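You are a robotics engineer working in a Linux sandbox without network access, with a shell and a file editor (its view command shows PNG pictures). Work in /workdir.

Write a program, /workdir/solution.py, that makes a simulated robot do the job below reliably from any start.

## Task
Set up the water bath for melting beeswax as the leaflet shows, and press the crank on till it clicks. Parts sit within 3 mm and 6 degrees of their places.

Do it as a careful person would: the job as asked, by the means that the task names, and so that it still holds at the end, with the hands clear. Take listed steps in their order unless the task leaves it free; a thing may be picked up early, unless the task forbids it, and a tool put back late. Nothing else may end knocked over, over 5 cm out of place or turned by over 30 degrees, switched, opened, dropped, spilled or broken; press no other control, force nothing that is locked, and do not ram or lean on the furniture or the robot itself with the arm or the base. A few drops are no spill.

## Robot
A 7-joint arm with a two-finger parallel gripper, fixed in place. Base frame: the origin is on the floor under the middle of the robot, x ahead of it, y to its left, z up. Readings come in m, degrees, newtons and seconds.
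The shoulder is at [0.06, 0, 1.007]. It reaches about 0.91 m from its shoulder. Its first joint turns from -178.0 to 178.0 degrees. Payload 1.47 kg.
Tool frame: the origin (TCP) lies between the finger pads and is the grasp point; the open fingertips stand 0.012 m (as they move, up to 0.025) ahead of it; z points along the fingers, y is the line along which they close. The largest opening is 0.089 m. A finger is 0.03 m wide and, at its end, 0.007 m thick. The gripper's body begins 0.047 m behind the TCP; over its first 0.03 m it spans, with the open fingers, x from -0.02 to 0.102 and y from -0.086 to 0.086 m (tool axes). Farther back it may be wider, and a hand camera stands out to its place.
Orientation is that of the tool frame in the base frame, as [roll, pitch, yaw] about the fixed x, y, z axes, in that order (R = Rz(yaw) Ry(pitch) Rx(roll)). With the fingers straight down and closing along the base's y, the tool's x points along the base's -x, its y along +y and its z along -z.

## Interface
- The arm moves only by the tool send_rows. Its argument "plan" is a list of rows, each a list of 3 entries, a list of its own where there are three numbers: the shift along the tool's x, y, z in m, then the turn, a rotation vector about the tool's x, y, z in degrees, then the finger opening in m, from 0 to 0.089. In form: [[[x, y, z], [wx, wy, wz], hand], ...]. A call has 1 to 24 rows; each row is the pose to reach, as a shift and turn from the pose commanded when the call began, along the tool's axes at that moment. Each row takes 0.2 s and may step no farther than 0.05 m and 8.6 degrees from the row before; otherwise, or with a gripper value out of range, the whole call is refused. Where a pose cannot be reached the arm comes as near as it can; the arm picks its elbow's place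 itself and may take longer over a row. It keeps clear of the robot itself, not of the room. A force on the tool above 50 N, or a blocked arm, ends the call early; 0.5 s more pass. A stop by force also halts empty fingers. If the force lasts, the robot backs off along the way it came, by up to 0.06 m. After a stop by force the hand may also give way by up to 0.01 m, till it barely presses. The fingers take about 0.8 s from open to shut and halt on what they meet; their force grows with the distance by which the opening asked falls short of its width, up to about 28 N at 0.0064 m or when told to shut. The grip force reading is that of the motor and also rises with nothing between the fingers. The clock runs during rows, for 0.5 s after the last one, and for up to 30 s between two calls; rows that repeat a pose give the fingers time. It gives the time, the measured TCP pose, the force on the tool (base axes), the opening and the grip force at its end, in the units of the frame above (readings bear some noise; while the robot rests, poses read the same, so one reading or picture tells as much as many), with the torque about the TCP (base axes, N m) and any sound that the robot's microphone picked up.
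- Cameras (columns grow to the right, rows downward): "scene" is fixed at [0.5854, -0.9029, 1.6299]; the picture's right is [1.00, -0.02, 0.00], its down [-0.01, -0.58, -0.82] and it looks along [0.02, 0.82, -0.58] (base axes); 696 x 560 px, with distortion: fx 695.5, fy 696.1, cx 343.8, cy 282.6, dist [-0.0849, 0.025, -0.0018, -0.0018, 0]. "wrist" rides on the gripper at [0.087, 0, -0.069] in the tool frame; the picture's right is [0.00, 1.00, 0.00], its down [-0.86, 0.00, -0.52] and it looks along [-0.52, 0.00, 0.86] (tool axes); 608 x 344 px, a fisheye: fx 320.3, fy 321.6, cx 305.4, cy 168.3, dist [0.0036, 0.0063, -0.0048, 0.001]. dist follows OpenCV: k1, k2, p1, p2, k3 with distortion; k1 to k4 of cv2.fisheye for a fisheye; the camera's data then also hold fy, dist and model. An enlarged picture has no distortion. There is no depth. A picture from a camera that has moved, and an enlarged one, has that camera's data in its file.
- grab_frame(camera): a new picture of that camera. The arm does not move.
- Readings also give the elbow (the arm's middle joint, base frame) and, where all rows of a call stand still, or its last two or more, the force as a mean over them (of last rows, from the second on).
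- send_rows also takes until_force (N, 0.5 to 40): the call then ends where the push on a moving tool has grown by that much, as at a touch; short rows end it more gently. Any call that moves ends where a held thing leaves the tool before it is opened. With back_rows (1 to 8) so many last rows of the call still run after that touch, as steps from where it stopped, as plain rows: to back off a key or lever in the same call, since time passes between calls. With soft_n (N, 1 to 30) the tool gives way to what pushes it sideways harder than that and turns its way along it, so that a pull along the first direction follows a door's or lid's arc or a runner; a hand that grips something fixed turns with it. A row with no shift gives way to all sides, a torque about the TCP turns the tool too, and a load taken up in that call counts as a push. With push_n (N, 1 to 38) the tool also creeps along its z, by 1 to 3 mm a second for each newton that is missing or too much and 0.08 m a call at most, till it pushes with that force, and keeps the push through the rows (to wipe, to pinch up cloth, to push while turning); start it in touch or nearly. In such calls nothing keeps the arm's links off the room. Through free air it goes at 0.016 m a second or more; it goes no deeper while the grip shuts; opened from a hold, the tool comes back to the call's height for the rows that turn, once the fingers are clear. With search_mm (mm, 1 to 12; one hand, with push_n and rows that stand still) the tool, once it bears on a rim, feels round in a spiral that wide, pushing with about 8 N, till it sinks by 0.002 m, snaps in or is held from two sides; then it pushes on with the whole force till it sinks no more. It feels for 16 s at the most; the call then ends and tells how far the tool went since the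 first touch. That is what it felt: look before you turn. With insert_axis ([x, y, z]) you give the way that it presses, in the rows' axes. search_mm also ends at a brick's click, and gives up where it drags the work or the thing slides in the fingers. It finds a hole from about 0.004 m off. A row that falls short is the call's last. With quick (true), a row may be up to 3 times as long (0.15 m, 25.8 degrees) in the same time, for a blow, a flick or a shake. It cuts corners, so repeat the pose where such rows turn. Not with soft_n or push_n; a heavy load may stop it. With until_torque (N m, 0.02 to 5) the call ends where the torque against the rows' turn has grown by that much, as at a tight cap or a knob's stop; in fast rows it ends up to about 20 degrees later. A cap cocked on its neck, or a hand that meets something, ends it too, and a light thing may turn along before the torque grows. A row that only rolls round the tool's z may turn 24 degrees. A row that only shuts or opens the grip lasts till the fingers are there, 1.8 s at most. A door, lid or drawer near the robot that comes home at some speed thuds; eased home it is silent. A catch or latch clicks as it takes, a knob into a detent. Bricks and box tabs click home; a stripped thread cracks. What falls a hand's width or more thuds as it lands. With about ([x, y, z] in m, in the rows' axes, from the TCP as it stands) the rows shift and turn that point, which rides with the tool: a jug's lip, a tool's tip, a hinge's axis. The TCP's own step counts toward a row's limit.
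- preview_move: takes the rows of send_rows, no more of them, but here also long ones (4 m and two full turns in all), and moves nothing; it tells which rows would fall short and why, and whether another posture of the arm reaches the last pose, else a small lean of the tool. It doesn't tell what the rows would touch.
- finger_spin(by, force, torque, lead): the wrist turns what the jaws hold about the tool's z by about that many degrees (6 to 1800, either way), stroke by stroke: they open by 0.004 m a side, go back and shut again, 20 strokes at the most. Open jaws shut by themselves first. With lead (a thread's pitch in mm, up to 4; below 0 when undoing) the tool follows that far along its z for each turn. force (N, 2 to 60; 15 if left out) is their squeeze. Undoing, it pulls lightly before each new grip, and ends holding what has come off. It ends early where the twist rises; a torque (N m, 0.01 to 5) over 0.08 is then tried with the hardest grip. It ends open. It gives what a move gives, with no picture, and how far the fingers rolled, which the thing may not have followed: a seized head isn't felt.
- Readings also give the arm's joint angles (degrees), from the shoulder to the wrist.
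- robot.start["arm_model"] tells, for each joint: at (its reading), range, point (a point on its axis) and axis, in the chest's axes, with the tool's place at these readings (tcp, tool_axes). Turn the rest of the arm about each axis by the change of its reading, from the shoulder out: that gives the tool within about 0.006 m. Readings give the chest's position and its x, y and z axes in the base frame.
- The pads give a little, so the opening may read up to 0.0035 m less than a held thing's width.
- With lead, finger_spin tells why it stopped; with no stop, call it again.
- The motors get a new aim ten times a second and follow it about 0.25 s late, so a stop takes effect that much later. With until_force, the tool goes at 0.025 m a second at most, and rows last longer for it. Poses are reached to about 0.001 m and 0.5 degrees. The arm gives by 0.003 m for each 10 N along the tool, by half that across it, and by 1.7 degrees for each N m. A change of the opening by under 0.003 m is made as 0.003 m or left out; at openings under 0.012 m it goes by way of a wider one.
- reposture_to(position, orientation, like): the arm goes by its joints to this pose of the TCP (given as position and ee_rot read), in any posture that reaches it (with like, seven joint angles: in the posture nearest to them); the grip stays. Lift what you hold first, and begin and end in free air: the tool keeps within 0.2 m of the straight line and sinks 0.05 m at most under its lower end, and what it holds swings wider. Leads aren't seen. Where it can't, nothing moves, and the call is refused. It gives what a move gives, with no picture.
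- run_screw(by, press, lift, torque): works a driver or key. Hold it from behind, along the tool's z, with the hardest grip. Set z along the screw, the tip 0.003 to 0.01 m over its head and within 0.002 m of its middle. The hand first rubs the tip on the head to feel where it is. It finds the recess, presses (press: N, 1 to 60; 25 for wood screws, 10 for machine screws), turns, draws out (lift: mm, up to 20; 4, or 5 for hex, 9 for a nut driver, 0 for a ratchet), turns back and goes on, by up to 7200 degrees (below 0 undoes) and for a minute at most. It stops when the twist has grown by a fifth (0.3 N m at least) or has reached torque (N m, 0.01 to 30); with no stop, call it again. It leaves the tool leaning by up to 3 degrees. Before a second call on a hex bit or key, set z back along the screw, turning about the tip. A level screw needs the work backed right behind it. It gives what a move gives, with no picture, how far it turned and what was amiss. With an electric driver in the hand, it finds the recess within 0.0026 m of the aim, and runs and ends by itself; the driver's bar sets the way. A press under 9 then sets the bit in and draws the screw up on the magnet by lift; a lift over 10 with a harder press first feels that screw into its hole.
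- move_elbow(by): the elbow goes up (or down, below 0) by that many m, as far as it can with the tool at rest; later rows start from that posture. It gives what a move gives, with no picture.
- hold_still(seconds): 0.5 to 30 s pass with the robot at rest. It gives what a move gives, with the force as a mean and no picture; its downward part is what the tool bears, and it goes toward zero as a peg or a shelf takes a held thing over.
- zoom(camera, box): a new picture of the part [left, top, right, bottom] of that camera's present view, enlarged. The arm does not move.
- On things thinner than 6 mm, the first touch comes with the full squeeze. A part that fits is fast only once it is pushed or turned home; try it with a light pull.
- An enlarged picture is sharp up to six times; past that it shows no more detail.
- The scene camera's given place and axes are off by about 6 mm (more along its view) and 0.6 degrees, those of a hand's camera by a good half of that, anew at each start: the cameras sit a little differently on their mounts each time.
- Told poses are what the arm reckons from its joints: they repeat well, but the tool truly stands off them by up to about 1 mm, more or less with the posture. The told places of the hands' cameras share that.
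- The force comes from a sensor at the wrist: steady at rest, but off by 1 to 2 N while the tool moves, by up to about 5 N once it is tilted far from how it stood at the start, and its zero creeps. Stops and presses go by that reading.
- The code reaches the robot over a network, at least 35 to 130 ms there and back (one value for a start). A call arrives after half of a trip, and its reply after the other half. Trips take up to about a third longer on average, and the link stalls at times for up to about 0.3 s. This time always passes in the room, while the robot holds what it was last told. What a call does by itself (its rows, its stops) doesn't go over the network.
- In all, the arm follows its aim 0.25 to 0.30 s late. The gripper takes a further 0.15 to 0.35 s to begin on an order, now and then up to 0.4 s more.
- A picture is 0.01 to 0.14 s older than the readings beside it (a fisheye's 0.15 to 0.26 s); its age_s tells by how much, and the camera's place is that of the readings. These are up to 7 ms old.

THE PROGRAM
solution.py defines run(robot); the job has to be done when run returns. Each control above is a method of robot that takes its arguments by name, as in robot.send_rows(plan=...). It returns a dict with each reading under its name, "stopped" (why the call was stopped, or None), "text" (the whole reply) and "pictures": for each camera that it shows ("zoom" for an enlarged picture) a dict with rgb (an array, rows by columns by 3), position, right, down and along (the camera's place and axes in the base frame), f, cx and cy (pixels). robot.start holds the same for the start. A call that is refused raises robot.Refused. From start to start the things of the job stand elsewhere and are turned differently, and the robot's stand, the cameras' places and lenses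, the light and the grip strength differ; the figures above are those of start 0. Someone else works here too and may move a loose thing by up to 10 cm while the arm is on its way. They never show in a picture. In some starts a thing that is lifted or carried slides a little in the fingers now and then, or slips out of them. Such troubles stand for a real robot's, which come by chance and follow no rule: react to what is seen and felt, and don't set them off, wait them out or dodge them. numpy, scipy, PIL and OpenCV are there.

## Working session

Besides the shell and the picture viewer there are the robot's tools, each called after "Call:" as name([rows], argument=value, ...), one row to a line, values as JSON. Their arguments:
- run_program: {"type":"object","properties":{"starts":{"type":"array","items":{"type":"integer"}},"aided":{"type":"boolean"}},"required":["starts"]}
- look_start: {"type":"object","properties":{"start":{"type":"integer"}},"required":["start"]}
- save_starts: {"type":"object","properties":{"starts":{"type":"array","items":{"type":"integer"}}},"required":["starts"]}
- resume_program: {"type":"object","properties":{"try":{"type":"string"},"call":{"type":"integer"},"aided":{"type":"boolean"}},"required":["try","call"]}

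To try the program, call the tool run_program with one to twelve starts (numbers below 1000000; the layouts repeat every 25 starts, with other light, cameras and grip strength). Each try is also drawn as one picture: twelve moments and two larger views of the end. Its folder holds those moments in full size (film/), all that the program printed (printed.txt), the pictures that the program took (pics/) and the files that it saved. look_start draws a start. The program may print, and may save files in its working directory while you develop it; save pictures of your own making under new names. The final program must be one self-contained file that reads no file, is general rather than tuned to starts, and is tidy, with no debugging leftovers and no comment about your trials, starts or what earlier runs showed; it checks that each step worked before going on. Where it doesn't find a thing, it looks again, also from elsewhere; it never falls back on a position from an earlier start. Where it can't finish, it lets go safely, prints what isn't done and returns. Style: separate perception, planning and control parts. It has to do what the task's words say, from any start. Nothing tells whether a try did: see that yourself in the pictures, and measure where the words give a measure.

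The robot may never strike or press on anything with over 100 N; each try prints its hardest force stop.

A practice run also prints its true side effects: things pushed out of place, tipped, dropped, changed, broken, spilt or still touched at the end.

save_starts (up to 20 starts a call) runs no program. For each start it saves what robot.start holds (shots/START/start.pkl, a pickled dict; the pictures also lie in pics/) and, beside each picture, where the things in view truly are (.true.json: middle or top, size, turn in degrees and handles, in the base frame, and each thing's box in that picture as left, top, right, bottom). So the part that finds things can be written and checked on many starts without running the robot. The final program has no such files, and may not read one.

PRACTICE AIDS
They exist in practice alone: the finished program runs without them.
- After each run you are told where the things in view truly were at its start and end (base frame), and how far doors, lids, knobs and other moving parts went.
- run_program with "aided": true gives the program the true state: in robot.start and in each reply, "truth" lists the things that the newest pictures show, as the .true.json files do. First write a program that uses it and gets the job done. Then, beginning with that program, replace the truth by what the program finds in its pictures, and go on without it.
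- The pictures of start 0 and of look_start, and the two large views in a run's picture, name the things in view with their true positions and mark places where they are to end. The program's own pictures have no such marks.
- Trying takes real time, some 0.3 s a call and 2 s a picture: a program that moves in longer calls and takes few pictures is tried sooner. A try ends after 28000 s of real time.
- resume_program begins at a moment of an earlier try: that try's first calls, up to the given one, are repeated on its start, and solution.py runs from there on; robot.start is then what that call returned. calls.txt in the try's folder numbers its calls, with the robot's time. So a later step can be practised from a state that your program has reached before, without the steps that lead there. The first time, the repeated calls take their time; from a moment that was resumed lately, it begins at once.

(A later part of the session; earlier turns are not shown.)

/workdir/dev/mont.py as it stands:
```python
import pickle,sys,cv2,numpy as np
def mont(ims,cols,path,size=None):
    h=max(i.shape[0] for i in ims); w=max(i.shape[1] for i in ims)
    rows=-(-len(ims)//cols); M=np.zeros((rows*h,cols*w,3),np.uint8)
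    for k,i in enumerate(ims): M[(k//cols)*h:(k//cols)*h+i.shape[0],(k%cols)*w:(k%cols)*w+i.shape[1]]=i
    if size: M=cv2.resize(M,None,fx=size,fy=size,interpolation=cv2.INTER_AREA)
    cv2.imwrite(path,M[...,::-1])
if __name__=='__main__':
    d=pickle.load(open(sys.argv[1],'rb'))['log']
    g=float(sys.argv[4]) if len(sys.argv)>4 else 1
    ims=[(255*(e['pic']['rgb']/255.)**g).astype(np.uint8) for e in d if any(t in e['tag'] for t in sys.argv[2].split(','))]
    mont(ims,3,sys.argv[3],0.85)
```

View /workdir/pics/a.png

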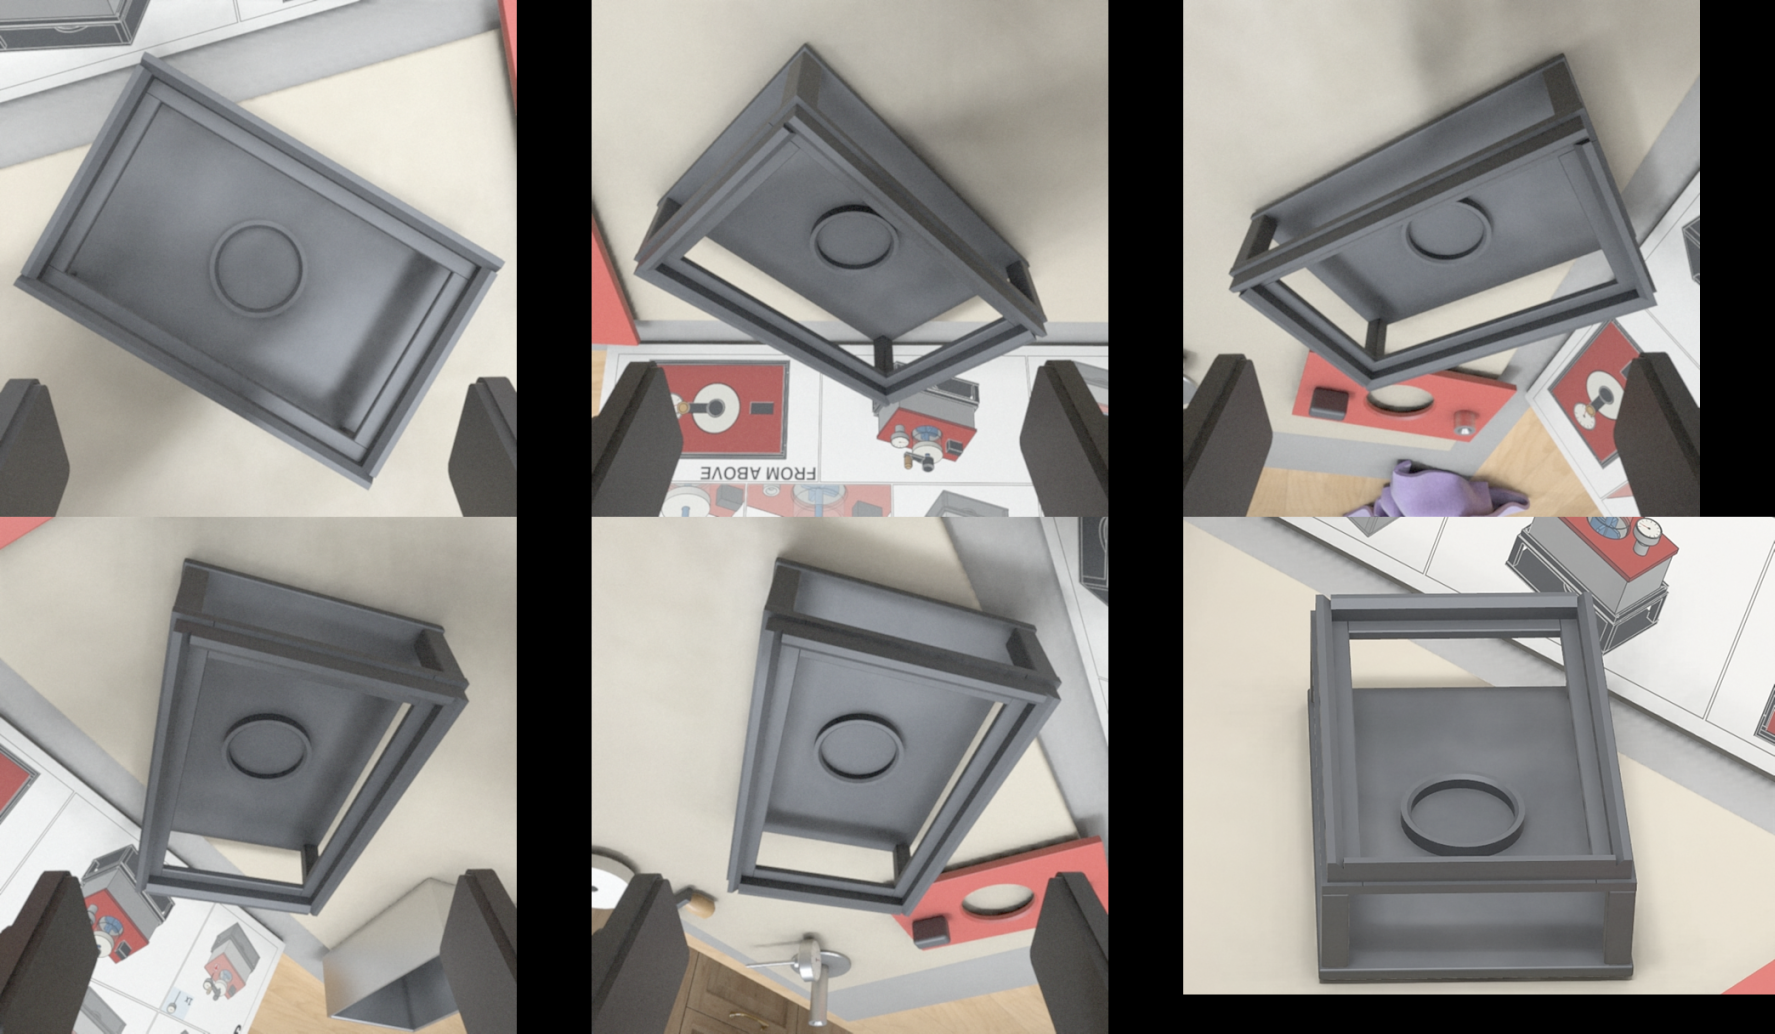

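View /workdir/pics/b.png

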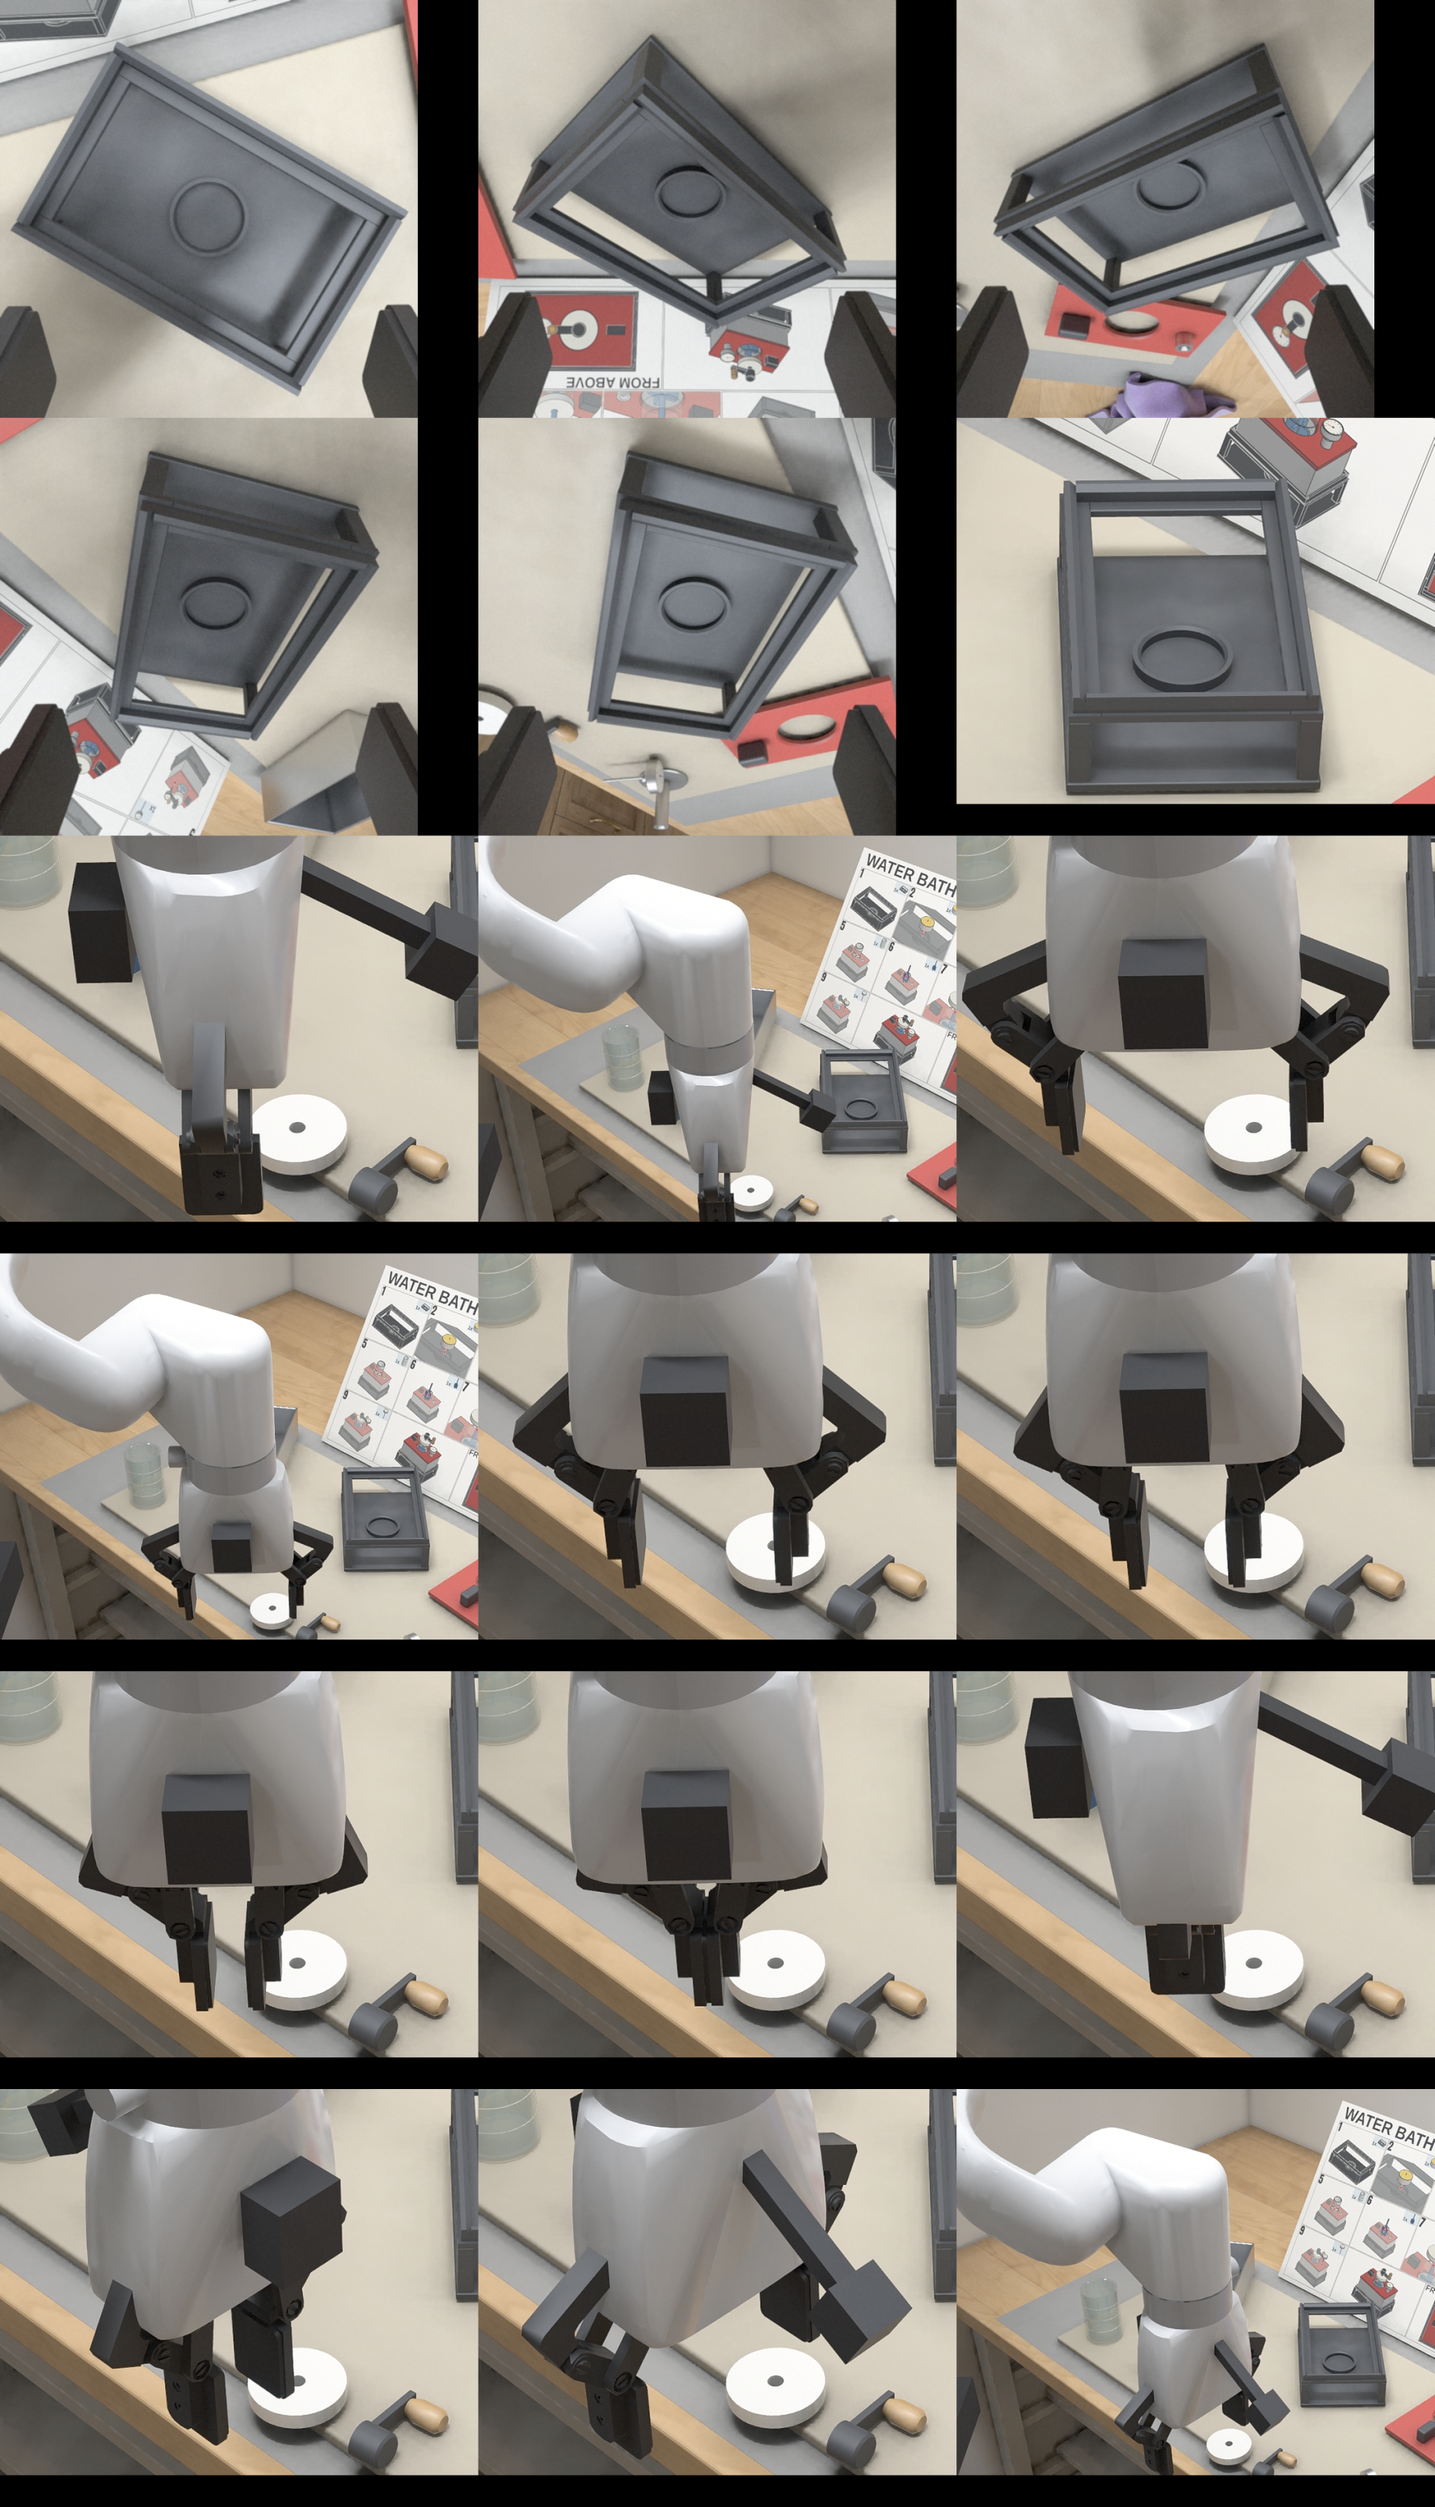

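```bash
ls /workdir/runs; ls -la --time-style=full-iso /workdir/runs/*/data.pkl /workdir/runs/*/solution.py
```

```text
002_start0
004_start0
005_start0
006_start0
007_start0
007_start9
-rw-r--r-- 1 agent agent      429 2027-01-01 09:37:48.437068849 +0000 /workdir/runs/002_start0/solution.py
-rw-r--r-- 1 agent agent     2468 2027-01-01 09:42:13.809719788 +0000 /workdir/runs/004_start0/solution.py
-rw-r--r-- 1 agent agent     7720 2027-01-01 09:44:22.993589218 +0000 /workdir/runs/005_start0/solution.py
-rw-r--r-- 1 agent agent 71002466 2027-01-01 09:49:25.166801320 +0000 /workdir/runs/006_start0/data.pkl
-rw-r--r-- 1 agent agent     7737 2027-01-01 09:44:51.260736086 +0000 /workdir/runs/006_start0/solution.py
-rw-r--r-- 1 agent agent 28729172 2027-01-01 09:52:45.174809756 +0000 /workdir/runs/007_start0/data.pkl
-rw-r--r-- 1 agent agent     7506 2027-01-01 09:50:09.689332134 +0000 /workdir/runs/007_start0/solution.py
-rw-r--r-- 1 agent agent 28729246 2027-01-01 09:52:47.762809866 +0000 /workdir/runs/007_start9/data.pkl
-rw-r--r-- 1 agent agent     7506 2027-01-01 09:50:09.381772784 +0000 /workdir/runs/007_start9/solution.py
```

```bash
cd /workdir; cat > dev/m2.py <<'EOF'
import sys; sys.path.insert(0,'dev')
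from mont import *
d=pickle.load(open('runs/006_start0/data.pkl','rb'))['log']; e=pickle.load(open('runs/007_start0/data.pkl','rb'))['log']; f=pickle.load(open('runs/007_start9/data.pkl','rb'))['log']
def get(d,t,ix): 
    l=[x['pic']['rgb'] for x in d if t in x['tag']]; return [cv2.resize(l[i],None,fx=440/l[i].shape[1],fy=440/l[i].shape[1],interpolation=cv2.INTER_AREA) for i in ix]
mont(get(d,'water pan',[0,1,2,5])+get(d,'cover',[0,1,2,5])+get(d,'melting',[0,1,2,5]),4,'pics/a.png')
mont(get(d,'paddle',[0,1,2,5])+get(e,'tea',[0,1,2,5])+get(e,'lid',[0,1,2,5]),4,'pics/b.png')
mont(get(e,'crank',[0,1,2,3])+get(f,'crank',[1,2,3,4])+get(e,'dial',[0,1,2,4])+get(f,'dial',[0,2,3,4]),4,'pics/c.png')
EOF
python3 dev/m2.py
```

```text
(no output)
```

View /workdir/pics/a.png

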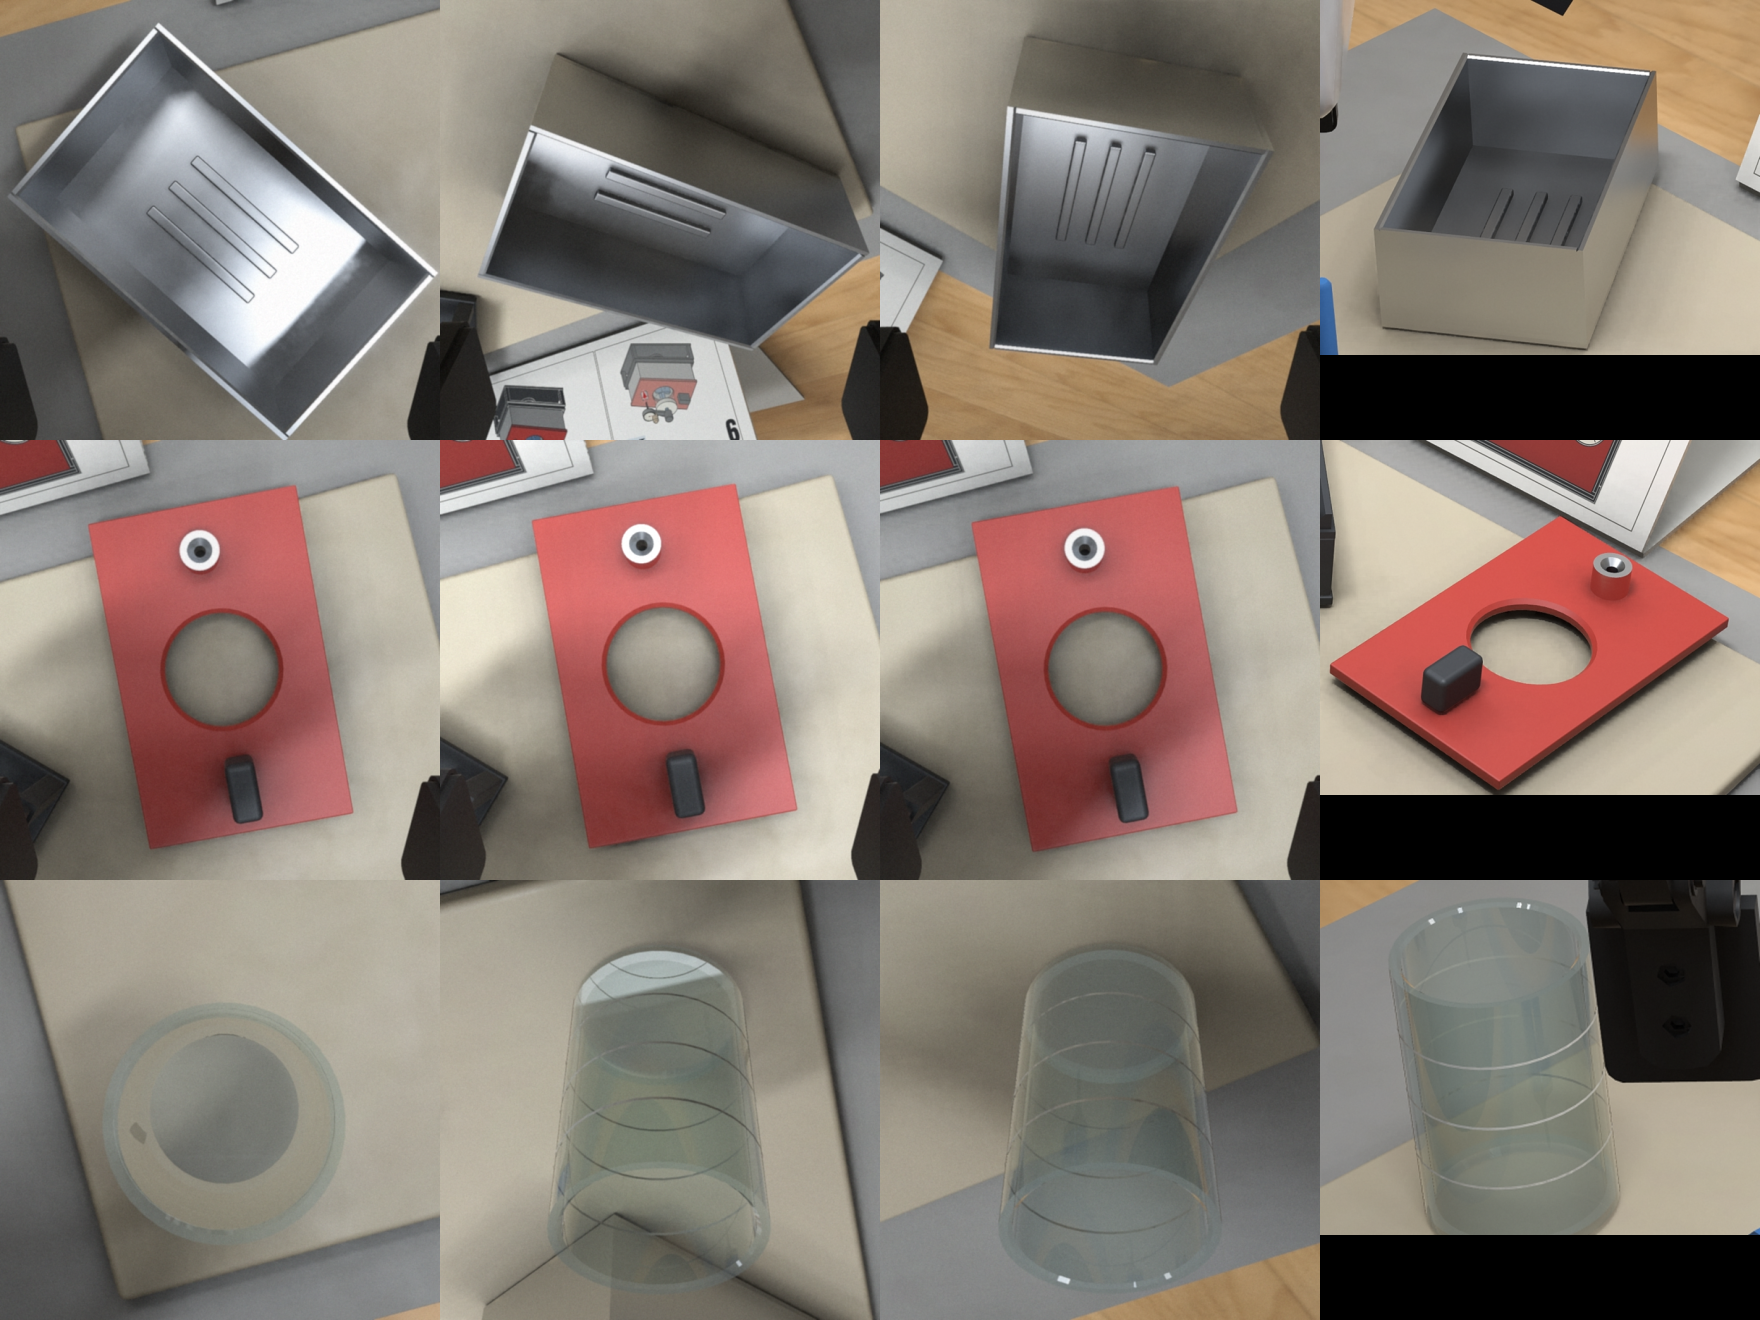

